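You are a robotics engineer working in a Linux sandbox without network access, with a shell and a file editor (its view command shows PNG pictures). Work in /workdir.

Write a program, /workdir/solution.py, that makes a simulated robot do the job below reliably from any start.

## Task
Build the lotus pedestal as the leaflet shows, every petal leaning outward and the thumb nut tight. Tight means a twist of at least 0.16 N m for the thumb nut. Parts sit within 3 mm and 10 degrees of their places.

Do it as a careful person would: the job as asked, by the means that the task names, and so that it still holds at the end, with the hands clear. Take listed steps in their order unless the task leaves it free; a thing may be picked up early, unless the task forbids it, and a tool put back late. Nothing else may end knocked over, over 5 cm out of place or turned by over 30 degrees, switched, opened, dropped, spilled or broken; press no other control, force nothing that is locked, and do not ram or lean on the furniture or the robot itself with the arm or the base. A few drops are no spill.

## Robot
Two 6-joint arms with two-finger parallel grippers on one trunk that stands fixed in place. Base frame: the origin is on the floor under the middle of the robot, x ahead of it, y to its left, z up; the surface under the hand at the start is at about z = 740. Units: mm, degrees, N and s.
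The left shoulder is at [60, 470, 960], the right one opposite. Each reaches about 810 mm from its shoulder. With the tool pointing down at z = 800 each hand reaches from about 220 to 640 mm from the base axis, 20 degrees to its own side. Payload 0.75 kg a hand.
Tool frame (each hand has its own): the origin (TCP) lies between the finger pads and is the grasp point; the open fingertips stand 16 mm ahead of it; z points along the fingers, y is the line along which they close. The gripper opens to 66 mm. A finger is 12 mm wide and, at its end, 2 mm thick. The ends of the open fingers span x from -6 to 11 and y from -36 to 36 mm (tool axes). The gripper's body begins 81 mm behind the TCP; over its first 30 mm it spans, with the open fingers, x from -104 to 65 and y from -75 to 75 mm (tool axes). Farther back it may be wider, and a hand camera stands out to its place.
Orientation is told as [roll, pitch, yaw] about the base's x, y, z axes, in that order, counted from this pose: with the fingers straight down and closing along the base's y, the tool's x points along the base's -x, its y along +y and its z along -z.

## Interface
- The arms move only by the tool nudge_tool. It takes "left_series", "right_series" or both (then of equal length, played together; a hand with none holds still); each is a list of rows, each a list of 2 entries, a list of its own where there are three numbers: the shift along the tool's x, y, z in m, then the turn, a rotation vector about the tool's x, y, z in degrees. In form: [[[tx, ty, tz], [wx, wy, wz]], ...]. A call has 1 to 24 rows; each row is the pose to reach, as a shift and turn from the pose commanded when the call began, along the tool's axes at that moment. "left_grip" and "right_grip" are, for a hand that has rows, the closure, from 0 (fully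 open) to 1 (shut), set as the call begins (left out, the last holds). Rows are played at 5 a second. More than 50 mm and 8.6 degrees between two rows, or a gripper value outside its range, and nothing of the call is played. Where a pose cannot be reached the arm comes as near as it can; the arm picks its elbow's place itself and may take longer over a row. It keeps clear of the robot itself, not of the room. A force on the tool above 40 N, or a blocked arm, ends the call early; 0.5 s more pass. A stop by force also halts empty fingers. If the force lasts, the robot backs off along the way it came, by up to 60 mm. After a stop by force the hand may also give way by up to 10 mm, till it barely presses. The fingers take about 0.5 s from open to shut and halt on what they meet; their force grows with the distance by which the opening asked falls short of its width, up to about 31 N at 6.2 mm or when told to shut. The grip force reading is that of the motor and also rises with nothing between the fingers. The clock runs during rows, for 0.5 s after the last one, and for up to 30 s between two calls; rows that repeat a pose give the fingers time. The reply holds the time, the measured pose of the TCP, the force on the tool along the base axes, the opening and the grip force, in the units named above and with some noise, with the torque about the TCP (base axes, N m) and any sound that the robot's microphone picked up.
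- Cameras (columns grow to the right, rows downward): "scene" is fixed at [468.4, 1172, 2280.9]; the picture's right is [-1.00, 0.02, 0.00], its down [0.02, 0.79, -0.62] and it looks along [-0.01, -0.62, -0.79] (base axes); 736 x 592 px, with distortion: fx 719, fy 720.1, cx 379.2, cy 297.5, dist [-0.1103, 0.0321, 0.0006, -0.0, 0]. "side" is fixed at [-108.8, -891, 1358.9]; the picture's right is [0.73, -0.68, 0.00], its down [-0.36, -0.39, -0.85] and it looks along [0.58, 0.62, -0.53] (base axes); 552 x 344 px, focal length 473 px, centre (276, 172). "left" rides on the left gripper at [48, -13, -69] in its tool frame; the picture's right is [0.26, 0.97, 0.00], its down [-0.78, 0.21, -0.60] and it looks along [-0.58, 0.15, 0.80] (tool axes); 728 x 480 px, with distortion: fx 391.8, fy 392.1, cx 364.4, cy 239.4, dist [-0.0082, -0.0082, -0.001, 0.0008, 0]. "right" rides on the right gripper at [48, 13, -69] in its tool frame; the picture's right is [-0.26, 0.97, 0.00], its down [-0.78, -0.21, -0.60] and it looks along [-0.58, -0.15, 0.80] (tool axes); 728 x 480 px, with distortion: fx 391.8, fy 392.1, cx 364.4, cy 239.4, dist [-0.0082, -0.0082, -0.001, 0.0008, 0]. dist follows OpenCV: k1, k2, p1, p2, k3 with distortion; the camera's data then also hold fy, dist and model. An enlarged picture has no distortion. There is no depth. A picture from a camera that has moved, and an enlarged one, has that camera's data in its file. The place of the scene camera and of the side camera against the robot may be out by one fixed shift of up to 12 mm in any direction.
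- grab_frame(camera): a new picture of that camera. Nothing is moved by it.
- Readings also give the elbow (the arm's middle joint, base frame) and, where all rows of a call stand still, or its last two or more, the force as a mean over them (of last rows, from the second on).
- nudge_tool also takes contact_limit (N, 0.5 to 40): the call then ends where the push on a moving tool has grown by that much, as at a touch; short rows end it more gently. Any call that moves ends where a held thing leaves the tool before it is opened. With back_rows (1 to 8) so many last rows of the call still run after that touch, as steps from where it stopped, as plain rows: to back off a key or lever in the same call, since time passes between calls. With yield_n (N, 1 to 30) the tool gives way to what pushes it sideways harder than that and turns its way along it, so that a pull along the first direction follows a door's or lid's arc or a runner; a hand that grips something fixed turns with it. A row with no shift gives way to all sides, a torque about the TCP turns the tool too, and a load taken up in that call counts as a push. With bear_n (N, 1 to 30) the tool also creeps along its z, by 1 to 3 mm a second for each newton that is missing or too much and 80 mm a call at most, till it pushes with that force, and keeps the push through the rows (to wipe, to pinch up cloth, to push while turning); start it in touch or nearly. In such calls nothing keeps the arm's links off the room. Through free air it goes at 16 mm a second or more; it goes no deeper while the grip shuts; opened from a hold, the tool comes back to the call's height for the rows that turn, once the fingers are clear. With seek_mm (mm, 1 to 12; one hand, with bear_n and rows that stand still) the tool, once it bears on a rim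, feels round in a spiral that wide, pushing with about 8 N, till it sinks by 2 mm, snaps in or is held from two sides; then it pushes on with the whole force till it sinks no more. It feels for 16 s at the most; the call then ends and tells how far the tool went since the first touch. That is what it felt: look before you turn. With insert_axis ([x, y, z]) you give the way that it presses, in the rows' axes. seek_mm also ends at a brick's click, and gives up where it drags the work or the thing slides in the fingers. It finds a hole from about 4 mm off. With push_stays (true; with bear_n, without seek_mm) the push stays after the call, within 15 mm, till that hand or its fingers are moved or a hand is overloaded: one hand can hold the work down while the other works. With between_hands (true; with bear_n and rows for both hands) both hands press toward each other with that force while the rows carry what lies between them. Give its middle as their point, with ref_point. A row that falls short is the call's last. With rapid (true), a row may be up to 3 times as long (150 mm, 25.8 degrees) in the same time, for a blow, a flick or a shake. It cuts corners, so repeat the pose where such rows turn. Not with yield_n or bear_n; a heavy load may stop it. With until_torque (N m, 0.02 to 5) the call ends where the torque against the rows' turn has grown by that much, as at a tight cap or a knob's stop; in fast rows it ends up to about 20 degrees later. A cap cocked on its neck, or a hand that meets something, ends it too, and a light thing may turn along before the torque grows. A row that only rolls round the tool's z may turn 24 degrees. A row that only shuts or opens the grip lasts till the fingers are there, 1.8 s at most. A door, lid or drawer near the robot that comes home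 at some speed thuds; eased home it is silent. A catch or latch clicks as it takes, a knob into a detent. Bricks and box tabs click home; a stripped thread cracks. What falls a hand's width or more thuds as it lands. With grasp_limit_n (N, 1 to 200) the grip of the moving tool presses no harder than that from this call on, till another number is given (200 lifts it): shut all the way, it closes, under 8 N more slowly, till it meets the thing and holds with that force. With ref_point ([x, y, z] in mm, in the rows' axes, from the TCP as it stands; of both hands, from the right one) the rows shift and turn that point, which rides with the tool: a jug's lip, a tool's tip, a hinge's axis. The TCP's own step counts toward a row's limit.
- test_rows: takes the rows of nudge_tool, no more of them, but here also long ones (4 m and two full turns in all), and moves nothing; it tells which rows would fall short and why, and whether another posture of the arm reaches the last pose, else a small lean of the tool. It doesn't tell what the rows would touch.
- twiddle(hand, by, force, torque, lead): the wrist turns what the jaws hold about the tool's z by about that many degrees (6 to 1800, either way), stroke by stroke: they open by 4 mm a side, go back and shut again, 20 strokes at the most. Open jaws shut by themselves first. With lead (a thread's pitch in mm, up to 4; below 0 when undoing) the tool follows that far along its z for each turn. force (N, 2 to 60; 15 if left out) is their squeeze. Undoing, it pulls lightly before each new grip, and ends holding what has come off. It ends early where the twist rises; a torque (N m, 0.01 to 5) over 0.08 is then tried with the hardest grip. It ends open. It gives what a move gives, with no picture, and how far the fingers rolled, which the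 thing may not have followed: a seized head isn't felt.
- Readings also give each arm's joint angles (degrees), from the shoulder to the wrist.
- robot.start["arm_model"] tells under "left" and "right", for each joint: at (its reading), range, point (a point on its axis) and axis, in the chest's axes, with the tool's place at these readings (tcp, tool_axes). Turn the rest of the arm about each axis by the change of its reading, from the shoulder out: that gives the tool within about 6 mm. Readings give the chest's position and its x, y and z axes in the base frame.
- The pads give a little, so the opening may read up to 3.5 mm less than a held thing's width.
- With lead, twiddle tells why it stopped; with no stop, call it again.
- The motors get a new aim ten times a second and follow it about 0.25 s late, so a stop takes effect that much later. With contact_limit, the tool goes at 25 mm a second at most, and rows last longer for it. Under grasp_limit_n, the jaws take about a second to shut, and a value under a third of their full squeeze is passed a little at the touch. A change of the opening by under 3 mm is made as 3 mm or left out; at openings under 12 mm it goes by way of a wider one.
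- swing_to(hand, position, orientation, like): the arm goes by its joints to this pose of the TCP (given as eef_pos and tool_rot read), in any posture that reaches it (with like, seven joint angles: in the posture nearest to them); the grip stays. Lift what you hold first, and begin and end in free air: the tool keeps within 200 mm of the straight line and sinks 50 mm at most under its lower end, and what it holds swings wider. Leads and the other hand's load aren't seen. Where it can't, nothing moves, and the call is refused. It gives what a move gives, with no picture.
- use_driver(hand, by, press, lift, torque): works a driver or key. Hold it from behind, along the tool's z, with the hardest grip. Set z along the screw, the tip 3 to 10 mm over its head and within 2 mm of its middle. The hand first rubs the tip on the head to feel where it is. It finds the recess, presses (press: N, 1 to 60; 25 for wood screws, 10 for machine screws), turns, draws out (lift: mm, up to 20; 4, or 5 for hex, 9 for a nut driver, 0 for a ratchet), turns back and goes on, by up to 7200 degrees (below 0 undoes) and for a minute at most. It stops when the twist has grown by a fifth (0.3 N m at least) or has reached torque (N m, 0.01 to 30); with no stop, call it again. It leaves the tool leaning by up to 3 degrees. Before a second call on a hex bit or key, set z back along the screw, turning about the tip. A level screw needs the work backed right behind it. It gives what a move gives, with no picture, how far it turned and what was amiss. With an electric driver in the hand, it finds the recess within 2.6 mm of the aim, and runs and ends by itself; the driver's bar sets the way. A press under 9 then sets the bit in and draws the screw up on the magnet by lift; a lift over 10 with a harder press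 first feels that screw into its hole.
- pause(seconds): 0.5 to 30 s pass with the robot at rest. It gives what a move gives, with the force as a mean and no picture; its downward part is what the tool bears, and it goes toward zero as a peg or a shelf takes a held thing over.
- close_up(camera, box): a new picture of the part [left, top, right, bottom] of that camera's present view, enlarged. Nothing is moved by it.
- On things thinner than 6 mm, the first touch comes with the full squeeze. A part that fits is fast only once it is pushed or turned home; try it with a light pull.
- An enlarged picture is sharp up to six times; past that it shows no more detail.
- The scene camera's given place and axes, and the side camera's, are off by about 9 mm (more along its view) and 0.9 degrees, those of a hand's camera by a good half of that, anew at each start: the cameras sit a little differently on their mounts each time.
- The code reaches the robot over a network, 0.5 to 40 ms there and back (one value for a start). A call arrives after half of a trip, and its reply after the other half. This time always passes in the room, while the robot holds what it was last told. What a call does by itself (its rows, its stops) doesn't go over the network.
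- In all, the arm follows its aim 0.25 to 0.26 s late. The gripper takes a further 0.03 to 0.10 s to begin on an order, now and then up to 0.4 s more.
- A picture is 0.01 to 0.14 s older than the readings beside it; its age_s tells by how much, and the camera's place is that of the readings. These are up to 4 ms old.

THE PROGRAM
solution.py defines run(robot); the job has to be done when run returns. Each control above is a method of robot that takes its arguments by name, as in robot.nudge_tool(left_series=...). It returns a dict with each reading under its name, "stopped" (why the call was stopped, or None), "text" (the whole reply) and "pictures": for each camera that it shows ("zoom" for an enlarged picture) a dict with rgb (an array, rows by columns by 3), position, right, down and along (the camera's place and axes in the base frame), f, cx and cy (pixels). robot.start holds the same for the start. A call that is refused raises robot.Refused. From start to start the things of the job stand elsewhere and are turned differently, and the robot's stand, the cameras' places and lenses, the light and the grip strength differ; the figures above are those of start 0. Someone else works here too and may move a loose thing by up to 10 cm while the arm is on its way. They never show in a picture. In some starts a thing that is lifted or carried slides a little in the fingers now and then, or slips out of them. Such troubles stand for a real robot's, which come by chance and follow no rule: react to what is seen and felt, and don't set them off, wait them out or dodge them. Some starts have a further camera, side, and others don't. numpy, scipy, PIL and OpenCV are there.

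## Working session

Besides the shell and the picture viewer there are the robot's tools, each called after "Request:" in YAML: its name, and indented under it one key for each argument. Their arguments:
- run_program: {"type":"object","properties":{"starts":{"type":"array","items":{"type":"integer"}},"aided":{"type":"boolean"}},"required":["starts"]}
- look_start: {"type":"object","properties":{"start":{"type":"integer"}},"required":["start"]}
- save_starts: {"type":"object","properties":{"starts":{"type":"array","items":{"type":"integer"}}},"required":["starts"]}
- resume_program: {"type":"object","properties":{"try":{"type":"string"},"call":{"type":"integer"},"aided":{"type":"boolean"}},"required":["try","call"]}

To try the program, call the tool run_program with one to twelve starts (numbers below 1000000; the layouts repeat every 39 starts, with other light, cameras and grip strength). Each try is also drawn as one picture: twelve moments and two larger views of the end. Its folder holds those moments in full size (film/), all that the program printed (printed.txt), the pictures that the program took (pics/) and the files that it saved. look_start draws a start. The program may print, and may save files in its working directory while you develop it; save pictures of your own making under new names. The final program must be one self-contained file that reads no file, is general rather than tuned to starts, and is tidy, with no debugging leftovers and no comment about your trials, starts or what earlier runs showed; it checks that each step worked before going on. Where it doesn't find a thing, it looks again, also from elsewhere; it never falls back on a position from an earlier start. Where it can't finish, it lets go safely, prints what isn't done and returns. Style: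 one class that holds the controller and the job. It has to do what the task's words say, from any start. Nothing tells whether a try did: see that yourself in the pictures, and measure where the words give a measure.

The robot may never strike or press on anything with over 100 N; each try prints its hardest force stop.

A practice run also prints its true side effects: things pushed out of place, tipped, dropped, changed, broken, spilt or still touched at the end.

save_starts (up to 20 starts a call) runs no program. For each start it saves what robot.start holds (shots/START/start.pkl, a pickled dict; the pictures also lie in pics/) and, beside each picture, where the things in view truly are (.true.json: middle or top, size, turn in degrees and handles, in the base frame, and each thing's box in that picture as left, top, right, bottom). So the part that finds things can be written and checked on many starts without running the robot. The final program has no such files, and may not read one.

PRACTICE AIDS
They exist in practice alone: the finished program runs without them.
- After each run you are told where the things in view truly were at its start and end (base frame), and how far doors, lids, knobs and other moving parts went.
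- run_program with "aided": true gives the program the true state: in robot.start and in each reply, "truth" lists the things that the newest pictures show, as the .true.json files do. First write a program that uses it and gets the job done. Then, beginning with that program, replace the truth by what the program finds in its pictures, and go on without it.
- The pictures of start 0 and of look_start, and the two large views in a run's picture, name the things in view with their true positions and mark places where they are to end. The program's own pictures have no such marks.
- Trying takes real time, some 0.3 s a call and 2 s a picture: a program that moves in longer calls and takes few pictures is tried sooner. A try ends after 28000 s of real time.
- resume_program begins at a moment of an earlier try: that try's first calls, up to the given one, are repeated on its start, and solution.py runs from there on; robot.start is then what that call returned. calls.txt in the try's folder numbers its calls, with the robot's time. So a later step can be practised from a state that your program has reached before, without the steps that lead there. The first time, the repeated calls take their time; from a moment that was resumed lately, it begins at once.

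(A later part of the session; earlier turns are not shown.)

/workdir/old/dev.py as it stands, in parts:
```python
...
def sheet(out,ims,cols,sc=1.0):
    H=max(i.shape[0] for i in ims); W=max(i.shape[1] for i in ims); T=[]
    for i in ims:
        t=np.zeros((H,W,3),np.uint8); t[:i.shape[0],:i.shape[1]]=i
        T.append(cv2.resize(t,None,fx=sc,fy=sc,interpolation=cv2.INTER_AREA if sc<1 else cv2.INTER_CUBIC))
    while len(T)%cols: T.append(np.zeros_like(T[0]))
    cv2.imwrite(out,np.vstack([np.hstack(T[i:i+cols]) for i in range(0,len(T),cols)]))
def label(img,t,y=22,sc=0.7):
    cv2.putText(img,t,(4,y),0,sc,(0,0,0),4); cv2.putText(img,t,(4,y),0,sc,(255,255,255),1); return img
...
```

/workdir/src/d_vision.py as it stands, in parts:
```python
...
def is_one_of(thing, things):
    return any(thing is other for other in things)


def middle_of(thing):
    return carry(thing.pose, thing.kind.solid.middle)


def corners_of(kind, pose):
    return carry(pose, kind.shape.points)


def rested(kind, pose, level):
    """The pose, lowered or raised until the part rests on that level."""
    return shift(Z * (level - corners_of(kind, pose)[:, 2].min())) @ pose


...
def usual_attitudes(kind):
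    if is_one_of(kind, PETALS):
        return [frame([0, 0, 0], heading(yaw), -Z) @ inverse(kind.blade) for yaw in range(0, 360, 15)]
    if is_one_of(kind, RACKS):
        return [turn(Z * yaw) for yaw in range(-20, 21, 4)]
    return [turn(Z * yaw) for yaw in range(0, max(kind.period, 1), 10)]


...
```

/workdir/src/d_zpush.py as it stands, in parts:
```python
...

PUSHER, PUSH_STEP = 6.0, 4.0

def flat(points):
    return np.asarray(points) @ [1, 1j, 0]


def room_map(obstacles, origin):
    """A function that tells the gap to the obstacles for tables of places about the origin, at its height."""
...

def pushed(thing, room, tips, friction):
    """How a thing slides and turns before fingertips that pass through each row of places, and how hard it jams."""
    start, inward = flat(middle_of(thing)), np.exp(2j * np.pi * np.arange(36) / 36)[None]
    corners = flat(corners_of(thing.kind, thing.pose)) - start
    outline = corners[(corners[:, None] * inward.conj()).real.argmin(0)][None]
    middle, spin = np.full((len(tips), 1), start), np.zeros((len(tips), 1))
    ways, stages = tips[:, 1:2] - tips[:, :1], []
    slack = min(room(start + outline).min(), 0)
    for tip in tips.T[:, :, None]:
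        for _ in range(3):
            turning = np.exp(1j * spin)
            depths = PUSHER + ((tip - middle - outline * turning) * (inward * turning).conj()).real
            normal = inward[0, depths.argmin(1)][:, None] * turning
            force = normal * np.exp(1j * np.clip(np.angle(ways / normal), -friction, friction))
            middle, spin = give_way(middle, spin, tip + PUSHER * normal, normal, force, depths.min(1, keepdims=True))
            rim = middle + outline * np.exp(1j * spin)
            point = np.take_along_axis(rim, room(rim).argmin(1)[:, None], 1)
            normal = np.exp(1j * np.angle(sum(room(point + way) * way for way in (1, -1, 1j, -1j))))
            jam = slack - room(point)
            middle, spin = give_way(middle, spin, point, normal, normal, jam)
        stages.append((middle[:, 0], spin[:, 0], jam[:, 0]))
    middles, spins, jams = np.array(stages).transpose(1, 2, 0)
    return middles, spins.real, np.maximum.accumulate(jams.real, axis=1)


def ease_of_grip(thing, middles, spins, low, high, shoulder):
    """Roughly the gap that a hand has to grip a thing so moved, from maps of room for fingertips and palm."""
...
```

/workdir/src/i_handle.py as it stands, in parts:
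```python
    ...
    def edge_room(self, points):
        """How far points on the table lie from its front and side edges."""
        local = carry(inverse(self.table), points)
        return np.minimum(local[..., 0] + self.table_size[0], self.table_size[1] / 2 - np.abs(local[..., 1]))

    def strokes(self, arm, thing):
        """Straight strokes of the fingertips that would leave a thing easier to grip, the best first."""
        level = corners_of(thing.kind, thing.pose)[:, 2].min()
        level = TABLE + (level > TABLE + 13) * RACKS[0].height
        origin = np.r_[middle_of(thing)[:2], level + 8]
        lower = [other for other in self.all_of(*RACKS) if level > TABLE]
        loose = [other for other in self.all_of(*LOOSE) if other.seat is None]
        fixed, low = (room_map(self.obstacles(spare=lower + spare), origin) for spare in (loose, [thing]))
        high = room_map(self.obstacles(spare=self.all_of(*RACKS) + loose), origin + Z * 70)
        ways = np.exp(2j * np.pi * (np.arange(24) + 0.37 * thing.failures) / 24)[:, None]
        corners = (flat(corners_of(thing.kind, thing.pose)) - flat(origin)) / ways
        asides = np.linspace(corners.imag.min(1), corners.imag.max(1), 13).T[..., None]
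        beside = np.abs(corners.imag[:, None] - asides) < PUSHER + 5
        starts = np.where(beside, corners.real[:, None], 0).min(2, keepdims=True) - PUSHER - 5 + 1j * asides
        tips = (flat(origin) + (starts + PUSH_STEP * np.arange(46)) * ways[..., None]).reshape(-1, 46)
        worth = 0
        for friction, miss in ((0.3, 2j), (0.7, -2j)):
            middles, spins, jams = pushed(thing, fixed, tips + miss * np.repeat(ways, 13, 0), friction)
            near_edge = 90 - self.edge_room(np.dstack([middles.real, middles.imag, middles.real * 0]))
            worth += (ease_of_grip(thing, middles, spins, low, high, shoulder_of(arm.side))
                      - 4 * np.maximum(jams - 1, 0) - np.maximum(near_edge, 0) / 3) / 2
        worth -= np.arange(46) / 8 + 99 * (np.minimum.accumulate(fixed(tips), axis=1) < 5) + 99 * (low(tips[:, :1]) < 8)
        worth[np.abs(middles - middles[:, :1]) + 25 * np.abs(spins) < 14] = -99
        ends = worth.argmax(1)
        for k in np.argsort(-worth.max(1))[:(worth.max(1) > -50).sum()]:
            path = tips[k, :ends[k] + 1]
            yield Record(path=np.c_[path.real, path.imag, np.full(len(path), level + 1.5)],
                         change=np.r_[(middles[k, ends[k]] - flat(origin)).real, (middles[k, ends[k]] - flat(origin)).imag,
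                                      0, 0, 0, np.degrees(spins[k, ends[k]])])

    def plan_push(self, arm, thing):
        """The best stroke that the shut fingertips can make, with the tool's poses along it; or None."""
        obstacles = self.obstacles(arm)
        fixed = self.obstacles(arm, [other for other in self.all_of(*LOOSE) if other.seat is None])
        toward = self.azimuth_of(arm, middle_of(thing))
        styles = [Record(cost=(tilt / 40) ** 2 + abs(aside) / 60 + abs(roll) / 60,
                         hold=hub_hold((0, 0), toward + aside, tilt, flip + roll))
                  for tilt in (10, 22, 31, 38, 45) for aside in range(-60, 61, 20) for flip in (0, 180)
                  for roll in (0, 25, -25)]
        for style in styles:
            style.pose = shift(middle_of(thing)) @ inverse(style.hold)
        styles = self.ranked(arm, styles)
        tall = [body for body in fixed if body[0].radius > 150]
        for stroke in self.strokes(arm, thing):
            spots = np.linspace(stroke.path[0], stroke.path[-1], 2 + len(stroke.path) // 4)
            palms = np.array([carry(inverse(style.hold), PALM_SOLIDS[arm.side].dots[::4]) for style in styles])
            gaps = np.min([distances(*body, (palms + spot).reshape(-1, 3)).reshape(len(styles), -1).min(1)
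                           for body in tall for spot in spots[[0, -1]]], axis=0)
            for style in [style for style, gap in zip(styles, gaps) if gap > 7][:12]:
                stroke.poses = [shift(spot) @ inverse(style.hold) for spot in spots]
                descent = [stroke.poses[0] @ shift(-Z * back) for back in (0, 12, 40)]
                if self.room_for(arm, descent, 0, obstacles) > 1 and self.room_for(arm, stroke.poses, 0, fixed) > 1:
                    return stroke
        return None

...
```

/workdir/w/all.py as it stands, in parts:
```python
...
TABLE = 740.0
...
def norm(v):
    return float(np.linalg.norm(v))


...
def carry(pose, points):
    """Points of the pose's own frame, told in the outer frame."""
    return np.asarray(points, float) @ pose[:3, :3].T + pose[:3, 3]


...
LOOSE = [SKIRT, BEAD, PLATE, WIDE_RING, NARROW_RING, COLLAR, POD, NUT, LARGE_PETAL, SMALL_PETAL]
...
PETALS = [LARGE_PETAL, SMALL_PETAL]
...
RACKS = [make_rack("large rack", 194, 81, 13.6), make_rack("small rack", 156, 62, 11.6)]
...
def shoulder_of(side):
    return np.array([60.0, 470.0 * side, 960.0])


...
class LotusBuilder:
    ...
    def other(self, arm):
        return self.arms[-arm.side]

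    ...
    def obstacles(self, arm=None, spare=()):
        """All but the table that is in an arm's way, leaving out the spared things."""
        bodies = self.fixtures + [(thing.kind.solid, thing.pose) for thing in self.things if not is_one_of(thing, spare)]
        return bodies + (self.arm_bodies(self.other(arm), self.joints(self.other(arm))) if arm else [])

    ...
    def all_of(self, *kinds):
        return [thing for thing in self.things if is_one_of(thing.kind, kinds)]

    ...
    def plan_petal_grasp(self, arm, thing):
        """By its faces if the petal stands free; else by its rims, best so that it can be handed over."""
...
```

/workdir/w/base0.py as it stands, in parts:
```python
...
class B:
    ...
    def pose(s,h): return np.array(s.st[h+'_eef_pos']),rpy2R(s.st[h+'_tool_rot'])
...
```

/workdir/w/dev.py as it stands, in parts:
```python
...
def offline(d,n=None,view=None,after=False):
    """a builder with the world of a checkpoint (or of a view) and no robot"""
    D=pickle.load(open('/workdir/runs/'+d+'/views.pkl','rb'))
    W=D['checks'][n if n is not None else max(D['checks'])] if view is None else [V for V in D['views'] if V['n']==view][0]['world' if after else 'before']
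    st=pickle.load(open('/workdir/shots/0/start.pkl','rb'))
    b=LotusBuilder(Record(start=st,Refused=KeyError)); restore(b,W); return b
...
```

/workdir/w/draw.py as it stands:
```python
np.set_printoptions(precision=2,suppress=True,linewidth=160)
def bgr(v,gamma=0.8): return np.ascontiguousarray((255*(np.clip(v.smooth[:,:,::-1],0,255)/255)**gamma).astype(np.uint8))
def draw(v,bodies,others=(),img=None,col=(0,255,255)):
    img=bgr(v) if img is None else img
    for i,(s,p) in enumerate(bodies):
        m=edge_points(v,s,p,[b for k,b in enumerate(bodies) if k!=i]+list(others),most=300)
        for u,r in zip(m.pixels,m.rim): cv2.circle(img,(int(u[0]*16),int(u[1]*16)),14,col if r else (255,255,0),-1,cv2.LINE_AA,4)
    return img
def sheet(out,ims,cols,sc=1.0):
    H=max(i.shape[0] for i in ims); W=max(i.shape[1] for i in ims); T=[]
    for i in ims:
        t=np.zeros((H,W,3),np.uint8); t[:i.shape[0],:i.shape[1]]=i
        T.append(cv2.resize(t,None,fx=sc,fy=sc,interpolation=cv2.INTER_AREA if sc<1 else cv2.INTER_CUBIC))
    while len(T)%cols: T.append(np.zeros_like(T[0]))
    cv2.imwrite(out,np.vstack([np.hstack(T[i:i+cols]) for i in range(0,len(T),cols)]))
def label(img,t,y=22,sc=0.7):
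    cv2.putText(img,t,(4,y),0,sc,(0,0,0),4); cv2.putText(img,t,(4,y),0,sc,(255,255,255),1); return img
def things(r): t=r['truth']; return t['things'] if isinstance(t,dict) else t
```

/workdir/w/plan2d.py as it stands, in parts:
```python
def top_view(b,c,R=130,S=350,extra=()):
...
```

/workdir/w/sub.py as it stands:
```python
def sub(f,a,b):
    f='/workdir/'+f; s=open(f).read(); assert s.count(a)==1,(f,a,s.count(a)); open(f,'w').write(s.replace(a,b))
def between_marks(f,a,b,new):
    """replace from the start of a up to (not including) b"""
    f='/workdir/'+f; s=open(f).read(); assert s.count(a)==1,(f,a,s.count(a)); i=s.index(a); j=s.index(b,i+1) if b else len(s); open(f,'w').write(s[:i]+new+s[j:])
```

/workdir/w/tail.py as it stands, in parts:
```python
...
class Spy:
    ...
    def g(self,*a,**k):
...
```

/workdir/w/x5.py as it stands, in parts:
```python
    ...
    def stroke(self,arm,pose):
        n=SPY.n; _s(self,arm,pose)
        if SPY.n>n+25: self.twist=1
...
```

```bash
cd /workdir; cat src/f_control.py
```

```text
# ---------------------------------------------------------------- the robot at work

class LotusBuilder:
    """Drives both arms, keeps track of what is on the table, and builds the pedestal."""

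    def __init__(self, robot):
        self.robot = robot
        self.arms = {side: Record(name=name, side=side, offsets=np.zeros(6), mount=np.eye(4), way=np.zeros(6, int),
                                  learnt_lag=np.zeros((2, 6)), lens=robot.start["pictures"][name], load=None)
                     for name, side in (("left", 1), ("right", -1))}
        self.things = []
        self.fixtures = []
        self.base = self.table = self.table_size = None
        self.searches, self.twist = 0, 0.0
        self.take_in(robot.start)
        for arm in self.arms.values():
            self.lose_aim(arm)

    # ------------------------------------------------------------ readings

    def take_in(self, reply):
        """Keeps the readings; the tool's pose refines the coarser joint angles."""
        for arm in self.arms.values():
            joints = np.delete(np.array(reply[f"{arm.name}_joint angles"], float), 2)
            pose = reading_pose(reply[f"{arm.name}_eef_pos"], reply[f"{arm.name}_tool_rot"])
            arm.read = least_squares(lambda q: np.r_[step_between(pose, tool_of(arm.side, q)), 2 * (q - joints)],
                                     joints, rounds=1)
            arm.width, arm.moment = reply[f"{arm.name}_width"], reply[f"{arm.name}_moment"][2]
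            if arm.load and arm.width < 0.4 * arm.load.width:
                arm.load = None
        return reply

    def joints(self, arm):
        return arm.read + arm.offsets

    def tool(self, arm):
        return tool_of(arm.side, self.joints(arm))

    def other(self, arm):
        return self.arms[-arm.side]

    def reach(self, arm, pose):
        """The joints that truly put the tool at the pose, or None."""
        joints = joints_of(arm.side, pose)
        if joints is None or (joints - arm.offsets < LOWEST).any() or (joints - arm.offsets > HIGHEST).any():
            return None
        return joints

    # ------------------------------------------------------------ moving

    def lag(self, arm, read, way):
        return (usual_lag(arm.side, read) + arm.learnt_lag)[way, np.arange(6)]

    def lose_aim(self, arm):
        """After a stop, the commanded joints can only be guessed."""
        arm.aim = arm.read + usual_lag(arm.side, arm.read).mean(0)
        arm.anchored = False

    def anchor(self, arm):
        """Makes the commanded joints known again, by a swing to where the arm is."""
        pose = tool_of(arm.side, arm.aim)
        r = (pose @ turn(Y * 180))[:3, :3]
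        rotation = [bearing([r[2, 2], r[2, 1]]), -float(np.degrees(np.arcsin(r[2, 0]))), bearing(r[:2, 0])]
        try:
            self.take_in(self.robot.swing_to(hand=arm.name, position=pose[:3, 3].tolist(), orientation=rotation,
                                             like=np.insert(arm.aim, 2, 0).tolist()))
            arm.anchored = True
        except self.robot.Refused:
            pass

    def play(self, aims, width=None, **options):
        """Plays rows of commanded joints, given for each side; False if the robot stopped short."""
        count = max(len(rows) for rows in aims.values())
        for side in aims if width is not None else ():
            options[f"{self.arms[side].name}_grip"] = float(np.clip(1 - width / 66, 0, 1))
        for first in range(0, count, 22):
            chunks = {side: [rows[min(k, len(rows) - 1)] for k in range(first, min(first + 22, count))]
                      for side, rows in aims.items()}
            for side, chunk in chunks.items():
                back = inverse(tool_of(side, self.arms[side].aim))
                steps = [back @ tool_of(side, joints) for joints in chunk]
                options[f"{self.arms[side].name}_series"] = [[(s[:3, 3] / 1000).tolist(), turn_of(s).tolist()]
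                                                             for s in steps]
            reply = self.take_in(self.robot.nudge_tool(**options))
            if reply["stopped"] or "out of reach" in reply["text"]:
                for side in aims:
                    self.lose_aim(self.arms[side])
                return False
            for side, chunk in chunks.items():
                self.arms[side].aim = chunk[-1]
        return True

    def rows_for(self, arm, route, pace):
        """Commanded joints along a route of true joints, at up to pace mm a row, leading each joint's friction."""
        route = np.array([arm.read] + [joints - arm.offsets for joints in route])
        dense = subdivided(route, 3)
        poses = [tool_of(arm.side, joints) for joints in dense]
        steps = np.array([step_between(a, b) for a, b in zip(poses, poses[1:])])
        effort = np.maximum(np.linalg.norm(steps[:, :3], axis=1), 5.7 * np.linalg.norm(steps[:, 3:], axis=1))
        effort = np.r_[0, np.cumsum(np.maximum(effort, 3 * np.abs(np.diff(dense, axis=0)).max(1)) + 1e-6)]
        shares = np.r_[0.4, np.ones(int(max(effort[-1] / pace + 0.3, 0))), 0.3] if effort[-1] > 3 else np.ones(1)
        marks = np.cumsum(shares) / shares.sum() * effort[-1]
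        rows, before, aim = [], arm.read, arm.aim
        for joints in np.array([np.interp(marks, effort, column) for column in dense.T]).T:
            moving = np.abs(joints - before) > 0.02
            arm.way = np.where(moving, joints < before, arm.way)
            before = np.where(moving, joints, before)
            aim = np.where(moving, joints + self.lag(arm, joints, arm.way), aim)
            rows.append(aim)
        return self.within_limits(arm, rows)

    def within_limits(self, arm, rows):
        """The rows, with more between those that lie too far apart."""
        checked, waiting = [arm.aim], list(rows)
        while waiting:
            step = step_between(tool_of(arm.side, checked[-1]), tool_of(arm.side, waiting[0]))
            if norm(step[:3]) < 48.5 and norm(step[3:]) < 8.2:
                checked.append(waiting.pop(0))
            else:
                waiting.insert(0, (checked[-1] + waiting[0]) / 2)
        return checked[1:]

    def follow(self, routes, pace=42.0, free=True, **options):
        """Moves arms along routes of true joints; in free air, it learns how far each joint trails."""
        before = {side: self.arms[side].read for side in routes}
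        done = self.play({side: self.rows_for(self.arms[side], route, pace) for side, route in routes.items()},
                         **options)
        for side in routes if done and free else ():
            arm = self.arms[side]
            surprise = np.clip(arm.aim - arm.read - self.lag(arm, arm.read, arm.way), -0.6, 0.6)
            went = (arm.read - before[side]) * (1 - 2 * arm.way) > 0.25
            arm.learnt_lag[arm.way, np.arange(6)] += 0.4 * surprise * went
        return done

    def line(self, arm, start, end):
        """Joints along the straight line between two tool poses, or None if it leaves the arm's reach."""
        step = step_between(start, end)
        parts = np.linspace(0, 1, 2 + int(max(norm(step[:3]) / 12, norm(step[3:]) / 5)))[1:]
        route = [self.reach(arm, moved(start, step * part)) for part in parts]
        if any(joints is None for joints in route) or (len(route) > 1 and np.abs(np.diff(route, axis=0)).max() > 40):
            return None
        return route

    def glide(self, arm, pose, pace=25.0, free=True, **options):
        """Moves the tool straight to the pose."""
        route = self.line(arm, self.tool(arm), pose)
        return route is not None and self.follow({arm.side: route}, pace, free, **options)

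    def settle(self, arm, pose, point=(4, 0, 14), tolerance=0.9, tries=3):
        """Creeps until a point of the tool is where the pose puts it; tells how far off it stays."""
        goal = joints_of(arm.side, pose)
        for remaining in range(tries, -1, -1):
            here = carry(self.tool(arm), point)
            miss = norm((here - carry(pose, point)) * [1, 1, 0.6])
            if miss < tolerance or not remaining or goal is None:
                return miss
            error = goal - self.joints(arm)
            effect = [norm(carry(tool_of(arm.side, self.joints(arm) + step), point) - here) for step in np.diag(error)]
            moving = (np.array(effect) > tolerance / 2) | (np.abs(error) > 0.8)
            way = np.where(moving, error < 0, arm.way)
            turned_back = arm.read + error + 0.85 * self.lag(arm, arm.read, way) + 0.15 * (arm.aim - arm.read)
            aim = np.where(way != arm.way, turned_back, arm.aim + 0.85 * error * moving)
            arm.way = way
            self.play({arm.side: self.within_limits(arm, [aim])})

    def grip(self, arm, width):
        """Opens or shuts the jaws to a width; tells the width that they reached."""
        self.play({arm.side: [arm.aim]}, width)
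        return arm.width

    def strain(self, arm, joints):
        """A cost for postures near the joints' limits or with a twisted wrist."""
        read = joints - arm.offsets
        room = np.minimum(read - LOWEST, HIGHEST - read)
        return float((np.clip(1 - room / 22, 0, 1) ** 2).sum() + (read[3] / 150) ** 2 + (read[5] / 300) ** 2)

    def ranked(self, arm, options):
        """Those options whose tool pose is in reach, cheapest first, with the posture's strain counted in."""
        reached = [(option, self.reach(arm, option.pose)) for option in options]
        for option, joints in reached:
            option.cost += np.inf if joints is None else self.strain(arm, joints)
        return sorted((option for option, joints in reached if joints is not None), key=lambda option: option.cost)

    # ------------------------------------------------------------ keeping clear

    def hand_bodies(self, side, pose, width):
        return [(PALM_SOLIDS[side], pose)] + [(FINGER_SOLIDS[sign], pose @ shift(Y * sign * width / 2))
                                              for sign in (1, -1)]

    def arm_bodies(self, arm, joints, width=None):
        """The palm, the two fingers, the forearm and, unless a width is given, what the hand holds."""
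        pose = tool_of(arm.side, joints)
        elbow = elbow_of(arm.side, joints)
        bodies = self.hand_bodies(arm.side, pose, arm.width if width is None else width)
        bodies.append((FOREARM_SOLID, frame(elbow, pose[:3, 3] - HAND * pose[:3, 2] - elbow, Z)))
        if arm.load and width is None:
            bodies.append((arm.load.kind.solid, pose @ arm.load.hold))
        return bodies

    def obstacles(self, arm=None, spare=()):
        """All but the table that is in an arm's way, leaving out the spared things."""
        bodies = self.fixtures + [(thing.kind.solid, thing.pose) for thing in self.things if not is_one_of(thing, spare)]
        return bodies + (self.arm_bodies(self.other(arm), self.joints(self.other(arm))) if arm else [])

    def clearance(self, bodies, obstacles, enough=30.0, table=True):
        gap = enough
        for body in bodies:
            if table:
                gap = min(gap, (body[0].dots @ body[1][2, :3]).min() + body[1][2, 3] - TABLE)
            for obstacle in obstacles:
                gap = gap_between(body, obstacle, gap) if gap > 0 else gap
        return gap

    def room_for(self, arm, poses, width, obstacles, enough=10.0):
        """The least gap around a hand at these poses. Its body needs more, and its fingertips may meet the table."""
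        gap = enough
        for pose in poses:
            joints = self.reach(arm, pose)
            if joints is None:
                return -np.inf
            palm, *fingers, forearm = self.arm_bodies(arm, joints, width)
            if self.clearance(fingers, []) < -1.0:
                return -1.0
            gap = self.clearance(fingers, obstacles, gap, table=False)
            gap = self.clearance([palm, forearm], obstacles, gap + 6) - 6 if gap > 0 else gap
            if gap <= 0:
                break
        return gap

    def route_is_clear(self, arm, route, obstacles, ends, margin):
        """Whether a route keeps a margin, which may shrink toward the gaps at its two ends."""
        dense = subdivided(route, np.array([2.5, 2.5, 2.5, 5, 5, 8]))
        places = np.array([carry(tool_of(arm.side, joints), [[0, 0, 0], [0, 75, -90]]) for joints in dense])
        gone = np.r_[0, np.cumsum(np.linalg.norm(np.diff(places, axis=0), axis=2).max(1))] * margin / 150
        margins = np.minimum(margin, np.minimum(ends[0] + gone, ends[1] + gone[-1] - gone) - 3)
        order = np.argsort((np.arange(len(dense)) * 0.618) % 1)
        return all(self.clearance(self.arm_bodies(arm, dense[k]), obstacles, max(margins[k], 0) + 1) >= margins[k]
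                   for k in order)

    def route_to(self, arm, goal):
        """A clear route of joints to the goal: direct, or by way of higher poses. None if there is none."""
        start, obstacles = self.joints(arm), self.obstacles(arm)
        ends = [self.clearance(self.arm_bodies(arm, joints), obstacles) for joints in (start, goal)]
        if ends[1] < 3:
            return None

        def exits(joints):
            pose = tool_of(arm.side, joints)
            toward = unit((shoulder_of(arm.side) - pose[:3, 3]) * [1, 1, 0])
            ways = [-70 * pose[:3, 2], 60 * Z + 15 * toward, 140 * Z + 50 * toward, 230 * Z + 110 * toward,
                    110 * Z - 25 * toward, 70 * Z + 90 * arm.side * Y]
            found = [self.reach(arm, shift(way) @ pose) for way in ways]
            return [[]] + [[via] for via in found if via is not None and np.abs(via - joints).max() < 100]

        middles = [[], [np.r_[(start + goal)[0] / 2, -10, 95, (start + goal)[3] / 2, 70, (start + goal)[5] / 2]],
                   [np.r_[start[0], -10, 95, start[3:]], np.r_[goal[0], -10, 95, goal[3:]]]]
        routes = [np.array([start, *out, *middle, *into, goal])
                  for out in exits(start) for middle in middles for into in exits(goal)]
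        routes.sort(key=lambda route: np.abs(np.diff(route, axis=0) * [5, 5, 5, 3, 3, 3]).max(1).sum() + 5 * len(route))
        return next((route[1:] for margin in (22, 10) for route in routes
                     if self.route_is_clear(arm, route, obstacles, ends, margin)), None)

    def travel(self, arm, pose, **options):
        """Takes the tool to the pose by a clear route."""
        goal = self.reach(arm, pose)
        route = None if goal is None else self.route_to(arm, goal)
        done = route is not None and self.follow({arm.side: route}, 36.0 if arm.load else 45.0, **options)
        if done and not arm.anchored and self.clearance(self.arm_bodies(arm, goal), self.obstacles(arm), 50) >= 50:
            self.anchor(arm)
        return done

    def bring(self, arm, pose, **options):
        """Travels to the pose; if need be, the other hand makes way first."""
        return self.travel(arm, pose, **options) or self.park(self.other(arm)) and self.travel(arm, pose, **options)

    def park(self, arm):
        return self.travel(arm, frame([400, 400 * arm.side, 1020], -Z, heading(180 - 12 * arm.side)))

    # ------------------------------------------------------------ looking

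    def place_view(self, view):
        """Gives a view its camera's true pose."""
        arm = self.arms[view.side]
        view.pose = (tool_of(arm.side, view.read + arm.offsets) @ inverse(tool_of(arm.side, view.read))
                     @ view.reported @ arm.mount)

    def covers(self, arm, pose=None, own=True):
        """The shapes of a hand that hide things from a camera."""
        pose = self.tool(arm) if pose is None else pose
        fingers = [(FINGER_COVERS[sign], pose @ shift(Y * sign * arm.width / 2)) for sign in (1, -1)]
        return fingers if own else fingers + [(PALM_COVERS[arm.side], pose)]

    def camera(self, arm, pose=None):
        """The view that the hand's camera has from a tool pose, without a picture."""
        pose = self.tool(arm) if pose is None else pose
        return Record(pose=pose @ camera_mount(arm.side) @ arm.mount, f=arm.lens["f"],
                      middle=np.array([arm.lens["cx"], arm.lens["cy"]]), size=np.array(arm.lens["rgb"].shape[1::-1]),
                      covers=self.covers(arm, pose) + self.covers(self.other(arm), own=False))

    def look(self, arm, points=None, margin=8.0):
        """A picture from the hand's camera; given points, enlarged to them and margin mm around."""
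        camera, box = self.camera(arm), None
        if points is not None:
            pixels = np.clip(project(camera, points), 0, camera.size)
            rim = margin * camera.f / norm(np.mean(points, axis=0) - camera.pose[:3, 3])
            share = max(((np.ptp(pixels, axis=0) + 2 * rim) / camera.size).max(), 0.2)
            if share < 0.85:
                half = camera.size * share / 2
                middle = np.clip((pixels.min(0) + pixels.max(0)) / 2, half, camera.size - half)
                box = [int(edge) for edge in np.r_[middle - half, middle + half]]
        if box:
            view = make_view(self.robot.close_up(camera=arm.name, box=box)["pictures"]["zoom"])
        else:
            view = make_view(self.robot.grab_frame(camera=arm.name)["pictures"][arm.name])
        view.side, view.read, view.covers = arm.side, arm.read, camera.covers
        self.place_view(view)
        return view

    def looking_pose(self, arm, target, azimuth, rise, distance, roll=0.0, row=130):
        """The tool pose whose camera sees the target in that picture row, from that direction.

        Without roll, the camera is on top of the hand and the picture is level.
        """
        sight = -heading(azimuth, rise)
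        camera = frame(target - distance * sight, sight, heading(azimuth + 90)) @ turn(Z * roll)
        tip = np.degrees(np.arctan((row - arm.lens["cy"]) / arm.lens["f"]))
        return camera @ turn(X * tip) @ inverse(camera_mount(arm.side) @ arm.mount)

    def look_at(self, arm, points, wishes, spare=(), frame_points=None):
        """Goes to see points from the best of the wished (cost, azimuth, rise, distance) places; a view or None."""
        target = np.mean(points, axis=0)
        other = self.other(arm)
        screens = self.shapes(spare) + self.covers(other, own=False)
        screens += [(other.load.kind.shape, self.tool(other) @ other.load.hold)] if other.load else []
        options = []
        for cost, azimuth, rise, distance in wishes:
            poses = [self.looking_pose(arm, target, azimuth, rise, distance, roll) for roll in range(-180, 180, 30)]
            blocked = hidden(self.camera(arm, poses[0]), points, screens).mean()
            options += [Record(cost=cost + 4 * blocked, pose=pose) for pose in poses]
        options = self.ranked(arm, options)
        for option in options:
            option.cost += np.abs(self.reach(arm, option.pose) - self.joints(arm)).max() / 200
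        obstacles = self.obstacles(arm)
        clear = (option.pose for option in sorted(options, key=lambda option: option.cost)
                 if self.room_for(arm, [option.pose], 66, obstacles, 16) >= 16)
        if any(self.travel(arm, pose, width=None if arm.load else 66) for _, pose in zip(range(6), clear)):
            return self.look(arm, frame_points)
        return None

    def azimuth_of(self, arm, point):
        """The direction in which the arm's shoulder lies from a point."""
        return bearing(shoulder_of(arm.side) - point)
```

```bash
cd /workdir; sed -n 150,320p src/d_vision.py
```

```text
    row, column = np.unravel_index(score.argmax(), score.shape)
    pixels = np.array([column - r, row - r]) * 2
    way = view.pose[:3, :2] @ (pixels / scale)
    if level:
        way = on_level(view, project(view, middle) + pixels, middle[2]) - middle
    return shift(way) @ pose, float(score.max() / len(kinds))


def fit(view, shape, pose, slack, others=(), tint=None, reaches=(16, 8, 4), expected=None):
    """Draws the shape's edges onto the picture's: the pose, and the share of edges that bear it out.

    slack is how far the pose may be from the expected one: six standard deviations (mm and
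    degrees along the base axes), or their covariance.
    """
    expected = pose if expected is None else expected
    slack = np.asarray(slack, float)
    prior = np.linalg.inv(np.diag(slack ** 2) if slack.ndim == 1 else slack)
    for reach in reaches:
        marks = edge_points(view, shape, pose, others, most=260 if reach < 6 else 150)
        count = len(marks.points)
        if count < 12:
            return Record(pose=pose, support=0.0, count=count, length=0.0, share=0.0, spread=np.linalg.inv(prior))
        offsets, weights = edges_across(view, marks, reach, tint)
        rates = pixel_rates(view, marks, pose[:3, 3])
        drift, step = step_between(expected, pose), np.zeros(6)
        for sigma in np.geomspace(reach / 2, max(reach / 7, 0.7), 7):
            miss = offsets - (rates @ step)[:, None]
            belief = weights * np.exp(-0.5 * (miss / sigma) ** 2)
            belief /= belief.sum(1, keepdims=True) + 0.15
            trust = min(1.0, 100 / count) / max(sigma, 1.0) ** 2
            stiffness = trust * (rates.T * belief.sum(1)) @ rates + prior
            step += np.linalg.solve(stiffness, trust * rates.T @ (belief * miss).sum(1) - prior @ (drift + step))
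        pose = moved(pose, step)
    miss = offsets - (rates @ step)[:, None]
    allowed = max(1.2, 0.3 * view.f / norm(marks.points.mean(0) - view.pose[:3, 3]))
    hits = (np.minimum(2 * weights, 1) * np.exp(-0.5 * (miss / allowed) ** 2)).max(1)
    return Record(pose=pose, support=float(hits.mean()), count=count, length=marks.length, share=marks.share,
                  spread=np.linalg.inv(stiffness))


# ---------------------------------------------------------------- telling things apart

ON_A_LEVEL = [8, 8, 1.2, 0.6, 0.6, 12]
ANYHOW = [8, 8, 8, 14, 14, 14]


def is_one_of(thing, things):
    return any(thing is other for other in things)


def middle_of(thing):
    return carry(thing.pose, thing.kind.solid.middle)


def corners_of(kind, pose):
    return carry(pose, kind.shape.points)


def rested(kind, pose, level):
    """The pose, lowered or raised until the part rests on that level."""
    return shift(Z * (level - corners_of(kind, pose)[:, 2].min())) @ pose


def lies_level(thing):
    """Whether a thing lies as on a bare top: a petal on its back, any other part upright."""
    axis = -(thing.pose @ thing.kind.blade)[:3, 0] if is_one_of(thing.kind, PETALS) else thing.pose[:3, 2]
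    return angle_between(axis, Z) < 3.5


def slack_of(thing):
    return [3, 3, 1.2, 0.5, 0.5, 4] if lies_level(thing) else [3, 3, 3, 5, 5, 5]


def usual_attitudes(kind):
    if is_one_of(kind, PETALS):
        return [frame([0, 0, 0], heading(yaw), -Z) @ inverse(kind.blade) for yaw in range(0, 360, 15)]
    if is_one_of(kind, RACKS):
        return [turn(Z * yaw) for yaw in range(-20, 21, 4)]
    return [turn(Z * yaw) for yaw in range(0, max(kind.period, 1), 10)]


def odd_attitudes(kind):
    """How a part may lean on others or lie after a fall."""
    if is_one_of(kind, PETALS):
        tilts = [heading(way) * tilt for tilt in (25, 50, 75) for way in range(0, 360, 60 if tilt < 40 else 45)]
        return [turn(tilt) @ flat for tilt in tilts + [X * 180] for flat in usual_attitudes(kind)[::2]]
    if is_one_of(kind, RACKS):
        return []
    return [turn(X * 180) @ usual for usual in usual_attitudes(kind)] + [
        turn(heading(way) * tilt) for tilt in (25, 90, 155) for way in range(0, 360, 30)]


def doubt_of(view, shape, pose, share=1.0):
    """How far a view may misplace a shape: by a share of its camera's error, and more along the line of sight."""
    sight = np.r_[pose[:3, 3] - view.pose[:3, 3], 0, 0, 0] / max(np.ptp(shape.points, axis=0).max() / 1.3, 50)
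    return np.diag(np.repeat([view.error, 1.0], 3) * share) ** 2 + np.outer(sight, sight)


def fit_across(views, kind, pose, slack, others, leeway=5.0):
    """Fits a part in each view in turn, from up to leeway mm off, and then in all of them together."""
    def counts(found):
        return found.support > 0.45 and (found.share > 0.15 or found.length > 1000)

    expected, prior, single = pose, np.diag(np.power(slack, -2.0)), len(views) == 1
    for view in views:
        reach = int(np.clip(leeway * view.f / norm(pose[:3, 3] - view.pose[:3, 3]), 8, 40))
        found = fit(view, kind.shape, pose, slack, others, kind.tint, (reach, reach * 2 // 3, reach // 3 + 2, 4))
        if counts(found):
            pose, slack = found.pose, found.spread + doubt_of(view, kind.shape, pose)
    doubts = [doubt_of(view, kind.shape, pose, 0.15 if single else 1.0) for view in views]
    checks = [fit(view, kind.shape, pose, doubt, others, kind.tint, (4,) if single else (9, 4))
              for view, doubt in zip(views, doubts)]
    stiffness, pull = prior, prior @ step_between(pose, expected)
    for check, weight in zip(checks, np.linalg.inv(doubts)):
        if counts(check):
            stiffness = stiffness + weight - weight @ check.spread @ weight
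            pull = pull + weight @ step_between(pose, check.pose)
    pose = moved(pose, np.linalg.solve(stiffness, pull))
    sight, sunk = pose[:3, 3] - views[0].pose[:3, 3], TABLE - 2.5 - corners_of(kind, pose)[:, 2].min()
    shares = np.array([check.share for check in checks]) + 1e-6
    return Record(kind=kind, pose=shift(sight * max(sunk, 0) / min(sight[2], -30)) @ pose, length=checks[0].length,
                  share=shares.max(), support=float(shares ** 2 @ [check.support for check in checks] / (shares ** 2).sum()))


def best_match(views, guesses, reach, others, possible=bool, tried=5):
    """The (kind, pose, slack) guess that explains most of the edges about it, fitted."""
    slid = [(*slide(views[0], kind.shape, pose, reach or kind.solid.radius * 0.7 + 6, others, level=True), kind, slack)
            for kind, pose, slack in guesses]
    slid.sort(key=lambda entry: -entry[1])
    chosen = [entry for index, entry in enumerate(slid)
              if sum(earlier[2] is entry[2] for earlier in slid[:index]) < tried and entry[1] > 0.45 * slid[0][1]]
    fits = [fit_across(views, kind, pose, slack, others) for pose, _, kind, slack in chosen]
    return next(filter(possible, sorted(fits, key=merit, reverse=True)), None)


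def merit(found):
    return (found.support - 0.5) * np.sqrt(found.length) if found else -np.inf


def identify(views, pixel, kinds, others, possible, level=TABLE, reach=None):
    """What shows at a pixel of the first view, or None."""
    def guesses(attitudes, slack, lift):
        for kind in kinds:
            for attitude in attitudes(kind):
                pose = rested(kind, attitude, level + lift)
                middle = carry(pose, kind.solid.middle)
                yield kind, shift(on_level(views[0], pixel, middle[2]) - middle) @ pose, slack

    found = best_match(views, guesses(usual_attitudes, ON_A_LEVEL, 0), reach, others, possible)
    if found and found.support > 0.5 and is_one_of(found.kind, PETALS):
        freed = fit_across(views, found.kind, found.pose, ANYHOW, others)
        found = freed if freed.support > found.support + 0.04 and possible(freed) else found
    if reach is None and not (found and found.support > 0.8):
        odd = best_match(views, guesses(odd_attitudes, ANYHOW, 2), reach, others, possible, tried=12)
        found = odd if odd and merit(odd) > merit(found) * 1.2 else found
    return found if found and found.support > 0.6 and found.share > 0.25 else None


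def outline_of_table(views):
    """The ranges of x and y that the green top covers, along its own sides, and its yaw."""
    cells = np.dstack([*np.meshgrid(np.arange(150, 900, 3.0), np.arange(-900, 900, 3.0)), np.full((600, 250), TABLE)])
    green = np.zeros(cells.shape[:2], np.uint8)
    for view in views:
        mask = cv2.morphologyEx((greenness(view.smooth) > 0.5).astype(np.uint8), cv2.MORPH_OPEN, np.ones((7, 7)))
        green |= cv2.remap(mask, project(view, cells).astype(np.float32), None, cv2.INTER_NEAREST)
    _, labels, sizes, _ = cv2.connectedComponentsWithStats(green)
    points = cells[(labels > 0) & (sizes[labels, 4] > 2000)]
    yaw = min(np.arange(-12, 12.1, 0.25), key=lambda angle: np.ptp(np.percentile(points @ heading(angle), [0.3, 99.7])))
    return np.percentile(points @ about_z(yaw)[:, :2], [0.2, 99.8], axis=0).T, yaw
```

```bash
cd /workdir; cat /tmp/e6.py; cat w/plan2d.py; cat w/sub.py; grep -n "def offline" -A22 w/dev.py; grep -h "slipped" runs/02[0-4]*/log.txt | sed 's/.*!! //' | sort | uniq -c
```

```text
exec(open('/workdir/w/dev.py').read()); exec(open('/workdir/w/plan2d.py').read())
ims=[]
for s,n,c in ((2,412,(663,432)),(2,818,(647,-361)),(2,707,(577,-326)),(7,676,(651,-383)),(9,356,(667,221)),(9,356,(719,349)),(15,1034,(662,-379)),(12,524,(485,-366)),(12,630,(690,-379)),(6,575,(777,-367)),(15,883,(487,-308)),(15,418,(566,140))):
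    b=offline(f'024_start{s}',view=n,after=True); t=min(b.all_of(*PETALS),key=lambda t:norm(t.pose[:2,3]-c)); arm=b.arms[1 if c[1]>0 else -1]
    extra=[]; P0=t.pose; txt=''
    for k in range(3):
        t0=time.time(); st=b.plan_push(arm,t); dt=time.time()-t0
        if st is None: txt+=' none'; break
        m=shift(middle_of(t)); t.pose=moved(m,st.change)@inverse(m)@t.pose; t.failures+=1
        h=cv2.convexHull(corners_of(t.kind,t.pose)[:,:2].astype(np.float32))[:,0]; col=[(255,0,0),(0,0,255),(0,255,255)][k]; extra+=[(st.path,col),(np.r_[h,h[:1]],col),(circle(6,0,9)+st.path[0],col)]
        g=b.plan_petal_grasp(arm,t); txt+=f' {dt:.1f}s {g and g.style}'
        if g and abs(g.style[0])<=30: break
    t.pose=P0; print(s,n,txt)
    ims.append(label(top_view(b,c,extra=extra),f'{s}:{n}',sc=.5))
sheet('/tmp/m.png',ims,4)
def top_view(b,c,R=130,S=350,extra=()):
    im=np.full((S,S,3),(120,150,120),np.uint8); px=lambda P:np.c_[S/2-(P[:,1]-c[1])*S/2/R,S/2-(P[:,0]-c[0])*S/2/R].astype(np.int32)
    cv2.fillConvexPoly(im,px(carry(b.table,rectangle((0,300),2400,0))),(230,230,230))
    for t in sorted(b.things,key=lambda t:corners_of(t.kind,t.pose)[:,2].max() if t.kind is not LEAFLET else 0):
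        P=corners_of(t.kind,t.pose); col=(60,80,170) if t.kind is LARGE_PETAL else (150,210,230) if t.kind is SMALL_PETAL else (90,130,160) if is_one_of(t.kind,RACKS) else (200,200,255)
        for f in t.kind.shape.faces: cv2.fillConvexPoly(im,px(P[f]),col)
        cv2.polylines(im,[cv2.convexHull(px(P))],True,(0,0,0),1)
    for P,col in extra: cv2.polylines(im,[px(np.array(P))],False,col,1)
    return im
def sub(f,a,b):
    f='/workdir/'+f; s=open(f).read(); assert s.count(a)==1,(f,a,s.count(a)); open(f,'w').write(s.replace(a,b))
def between_marks(f,a,b,new):
    """replace from the start of a up to (not including) b"""
    f='/workdir/'+f; s=open(f).read(); assert s.count(a)==1,(f,a,s.count(a)); i=s.index(a); j=s.index(b,i+1) if b else len(s); open(f,'w').write(s[:i]+new+s[j:])
75:def offline(d,n=None,view=None,after=False):
76-    """a builder with the world of a checkpoint (or of a view) and no robot"""
77-    D=pickle.load(open('/workdir/runs/'+d+'/views.pkl','rb'))
78-    W=D['checks'][n if n is not None else max(D['checks'])] if view is None else [V for V in D['views'] if V['n']==view][0]['world' if after else 'before']
79-    st=pickle.load(open('/workdir/shots/0/start.pkl','rb'))
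80-    b=LotusBuilder(Record(start=st,Refused=KeyError)); restore(b,W); return b
81-def body_name(b,body):
82-    for t in b.things:
83-        if t.kind.solid is body[0] and t.pose is body[1]: return t.kind.name
84-    return {id(WALL_SOLID):'wall',id(PLATFORM_SOLID):'platform',id(FOREARM_SOLID):'forearm',id(PALM_SOLIDS[1]):'palm',id(PALM_SOLIDS[-1]):'palm',id(FINGER_SOLIDS[1]):'finger',id(FINGER_SOLIDS[-1]):'finger'}.get(id(body[0]),'load')
85-def gaps(b,arm,joints,below=30):
86-    return sorted((round(g,1),body_name(b,x),body_name(b,o)) for x in b.arm_bodies(arm,joints) for o in b.obstacles(arm) for g in [gap_between(x,o,below)] if g<below)
      1 hand_over RuntimeError('the small petal slipped')
      1 put_on_post RuntimeError('the wide petal ring slipped')
      1 take RuntimeError('the large petal slipped')
```

```bash
cd /workdir; cat > /tmp/a.py <<'E'
exec(open('/workdir/w/dev.py').read())
for k in PETALS:
    P=rested(k,usual_attitudes(k)[0],0); C=corners_of(k,P); print(k.name,'mid',carry(P,k.solid.middle).round(1)); print(C[-20:].round(1).tolist()); print(C[:16].round(1).tolist())
E
python3 /tmp/a.py
```

```text
large petal mid [-1.6  0.   6.4]
[[-29.6, -9.0, 13.9], [-25.2, -9.0, 7.0], [-25.2, 9.0, 7.0], [-29.6, 9.0, 13.9], [-31.0, 0.0, 8.1], [-27.4, 0.0, 10.4], [-40.8, -5.3, 3.9], [-39.0, -5.3, 1.1], [-39.0, 5.3, 1.1], [-40.8, 5.3, 3.9], [-39.4, -6.5, 6.2], [-36.3, -6.5, 1.3], [-36.3, 6.5, 1.3], [-39.4, 6.5, 6.2], [-32.6, -6.5, 10.6], [-29.5, -6.5, 5.7], [-29.5, 6.5, 5.7], [-32.6, 6.5, 10.6], [-39.9, 0.0, 2.5], [-31.0, 0.0, 8.1]]
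[[-28.7, 9.2, 8.6], [-28.7, 0.0, 8.3], [-28.7, -9.2, 8.6], [-28.7, -9.2, 6.2], [-28.7, -4.6, 5.6], [-28.7, 0.0, 5.5], [-28.7, 4.6, 5.6], [-28.7, 9.2, 6.2], [-20.9, 18.1, 8.6], [-20.9, 0.0, 7.3], [-20.9, -18.1, 8.6], [-20.9, -18.1, 6.2], [-20.9, -9.0, 3.1], [-20.9, 0.0, 2.4], [-20.9, 9.0, 3.1], [-20.9, 18.1, 6.2]]
small petal mid [-2.7  0.   5. ]
[[-24.3, -8.0, 12.3], [-20.2, -8.0, 5.2], [-20.2, 8.0, 5.2], [-24.3, 8.0, 12.3], [-26.0, 0.0, 6.7], [-22.3, 0.0, 8.8], [-36.0, -4.2, 3.0], [-34.3, -4.2, 0.0], [-34.3, 4.2, 0.0], [-36.0, 4.2, 3.0], [-34.5, -5.4, 5.2], [-31.6, -5.4, 0.1], [-31.6, 5.4, 0.1], [-34.5, 5.4, 5.2], [-27.4, -5.4, 9.2], [-24.6, -5.4, 4.1], [-24.6, 5.4, 4.1], [-27.4, 5.4, 9.2], [-35.1, 0.0, 1.5], [-26.0, 0.0, 6.7]]
[[-23.3, 6.8, 6.8], [-23.3, 0.0, 6.6], [-23.3, -6.8, 6.8], [-23.3, -6.8, 4.4], [-23.3, -3.4, 4.0], [-23.3, 0.0, 3.9], [-23.3, 3.4, 4.0], [-23.3, 6.8, 4.4], [-17.0, 12.0, 6.8], [-17.0, 0.0, 5.9], [-17.0, -12.0, 6.8], [-17.0, -12.0, 4.4], [-17.0, -6.0, 2.3], [-17.0, 0.0, 1.8], [-17.0, 6.0, 2.3], [-17.0, 12.0, 4.4]]
```

```bash
cd /workdir; cat > /tmp/ed.py <<'E'
exec(open('/workdir/w/sub.py').read())
between_marks('src/i_handle.py','    def strokes(self','    def plan_push','''    def strokes(self, arm, thing):
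        """Straight strokes of the fingertips that would leave a thing easier to grip, the best first.

        They push it at its foot, or catch what stands up highest, such as a petal's shoulder.
        """
        corners = corners_of(thing.kind, thing.pose)
        level = TABLE + (corners[:, 2].min() > TABLE + 13) * RACKS[0].height
        origin = np.r_[middle_of(thing)[:2], level + 8]
        lower = [other for other in self.all_of(*RACKS) if level > TABLE]
        loose = [other for other in self.all_of(*LOOSE) if other.seat is None]
        fixed, low = (room_map(self.obstacles(spare=lower + spare), origin) for spare in (loose, [thing]))
        high = room_map(self.obstacles(spare=self.all_of(*RACKS) + loose), origin + Z * 70)
        found = []
        for height in (level + 1.5, corners[:, 2].max() - 4.2)[:1 + is_one_of(thing.kind, PETALS)]:
            touched = flat(corners[corners[:, 2] > height + 1.5])
            tips, worth = sweeps(touched, 5.5 * thing.failures), 0
            for friction, miss in ((0.3, 0.5j), (0.7, -0.5j)):
                middles, spins, jams = pushed(thing, touched, fixed, tips + miss * (tips[:, 1:2] - tips[:, :1]), friction)
                near_edge = 90 - self.edge_room(np.dstack([middles.real, middles.imag, 0 * spins]))
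                worth += (ease_of_grip(thing, middles, spins, low, high, shoulder_of(arm.side))
                          - 4 * np.maximum(jams - 1, 0) - np.maximum(near_edge, 0) / 3) / 2
            worth -= worth[:, :1] + np.arange(tips.shape[1]) / 20
            worth[(np.minimum.accumulate(fixed(tips), axis=1) < 5) | (low(tips[:, :1]) < 8)] = -np.inf
            worth[np.abs(middles - middles[:, :1]) + 25 * np.abs(spins) < 14] = -np.inf
            for row, end in enumerate(worth.argmax(1)):
                slid, path = middles[row, end] - flat(origin), tips[row, :end + 1]
                found.append(Record(worth=worth[row, end], path=np.c_[path.real, path.imag, np.full(end + 1, height)],
                                    change=np.array([slid.real, slid.imag, 0, 0, 0, np.degrees(spins[row, end])])))
        return sorted((stroke for stroke in found if stroke.worth > 2 - thing.failures), key=lambda stroke: -stroke.worth)

''')
between_marks('src/d_zpush.py','def pushed(','    middle, spin = np.full','''def sweeps(corners, yaw):
    """Rows of places along straight lines that run into these corners from all sides."""
    ways = np.exp(1j * np.radians(np.arange(0, 360, 15) + yaw))[:, None]
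    local = (corners - corners.mean()) / ways
    asides = np.linspace(local.imag.min(1), local.imag.max(1), 13).T[..., None]
    beside = np.abs(local.imag[:, None] - asides) < PUSHER + 5
    starts = np.where(beside, local.real[:, None], 0).min(2, keepdims=True) - PUSHER - 5 + 1j * asides
    return (corners.mean() + (starts + np.arange(0, 184, 4)) * ways[..., None]).reshape(24 * 13, -1)


def pushed(thing, touched, room, tips, friction):
    """How a thing slides and turns before fingertips that pass through each row of places, and how hard it jams."""
    start, inward = flat(middle_of(thing)), np.exp(2j * np.pi * np.arange(36) / 36)[None]
    outline, bumper = (corners[(corners[:, None] * inward.conj()).real.argmin(0)][None] - start
                       for corners in (flat(corners_of(thing.kind, thing.pose)), touched))
''')
sub('src/d_zpush.py','((tip - middle - outline * turning)','((tip - middle - bumper * turning)')
sub('src/d_zpush.py','PUSHER, PUSH_STEP = 6.0, 4.0','PUSHER = 6.0')
E
python3 /tmp/ed.py; rm -f /tmp/m.png; python3 /tmp/e6.py
```

```text
2 412  1.2s (0, 28, 0)
2 818  none
2 707  none
7 676  1.2s None 1.0s None 1.0s None
9 356  none
9 356  1.2s (30, 28, 0)
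15 1034  1.5s None none
12 524  1.1s (0, 0, 180)
12 630  1.0s (-15, 28, 0)
6 575  none
15 883  2.0s (30, 15, 180)
15 418  none
```

```bash
cd /workdir; cat > /tmp/a.py <<'E'
exec(open('/workdir/w/dev.py').read()); exec(open('/workdir/w/plan2d.py').read())
ims=[]
for s,n,c in ((2,818,(647,-361)),(15,1034,(662,-379)),(7,676,(651,-383)),(6,575,(777,-367)),(9,356,(667,221)),(2,707,(577,-326))):
    b=offline(f'024_start{s}',view=n,after=True); t=min(b.all_of(*PETALS),key=lambda t:norm(t.pose[:2,3]-c)); arm=b.arms[1 if c[1]>0 else -1]
    S=b.strokes(arm,t); g=b.plan_petal_grasp(arm,t); C=corners_of(t.kind,t.pose)
    print(s,n,t.kind.name,len(S),g and g.style,'z',C[:,2].min().round(1),C[:,2].max().round(1),[(round(x.worth),round(x.path[0,2]-740)) for x in S[:8]], 'hooks',[round(x.worth) for x in S if x.path[0,2]>745][:5])
    ex=[(x.path,(255,0,0) if x.path[0,2]>745 else (0,0,255)) for x in S[:6]+[x for x in S if x.path[0,2]>745][:3]]
    ims.append(label(top_view(b,c,extra=ex),f'{s}:{n}',sc=.5))
sheet('/tmp/m.png',ims,3)
E
rm -f /tmp/m.png; python3 /tmp/a.py
```

```text
2 818 small petal 35 None z 739.1 751.4 [(22, 2), (22, 2), (15, 2), (14, 7), (14, 2), (13, 7), (13, 2), (13, 2)] hooks [14, 13, 11, 9, 8]
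15 1034 small petal 127 None z 738.6 751.1 [(24, 2), (23, 2), (23, 2), (23, 2), (18, 2), (18, 2), (17, 2), (16, 2)] hooks [13, 13, 13, 12, 12]
7 676 small petal 282 None z 737.5 750.6 [(30, 2), (29, 2), (29, 2), (28, 2), (28, 2), (28, 2), (27, 2), (26, 2)] hooks [16, 15, 15, 14, 14]
6 575 small petal 172 (45, 40, 0) z 739.6 752.1 [(22, 2), (21, 2), (16, 2), (15, 2), (12, 2), (9, 8), (9, 2), (9, 8)] hooks [9, 9, 9, 8, 8]
9 356 large petal 21 None z 744.1 809.2 [(5, 2), (5, 2), (5, 2), (5, 2), (5, 2), (5, 2), (5, 2), (5, 2)] hooks []
2 707 small petal 10 (15, 40, 0) z 740.7 771.5 [(19, 2), (15, 2), (14, 2), (6, 2), (6, 2), (5, 2), (4, 2), (3, 2)] hooks []
```

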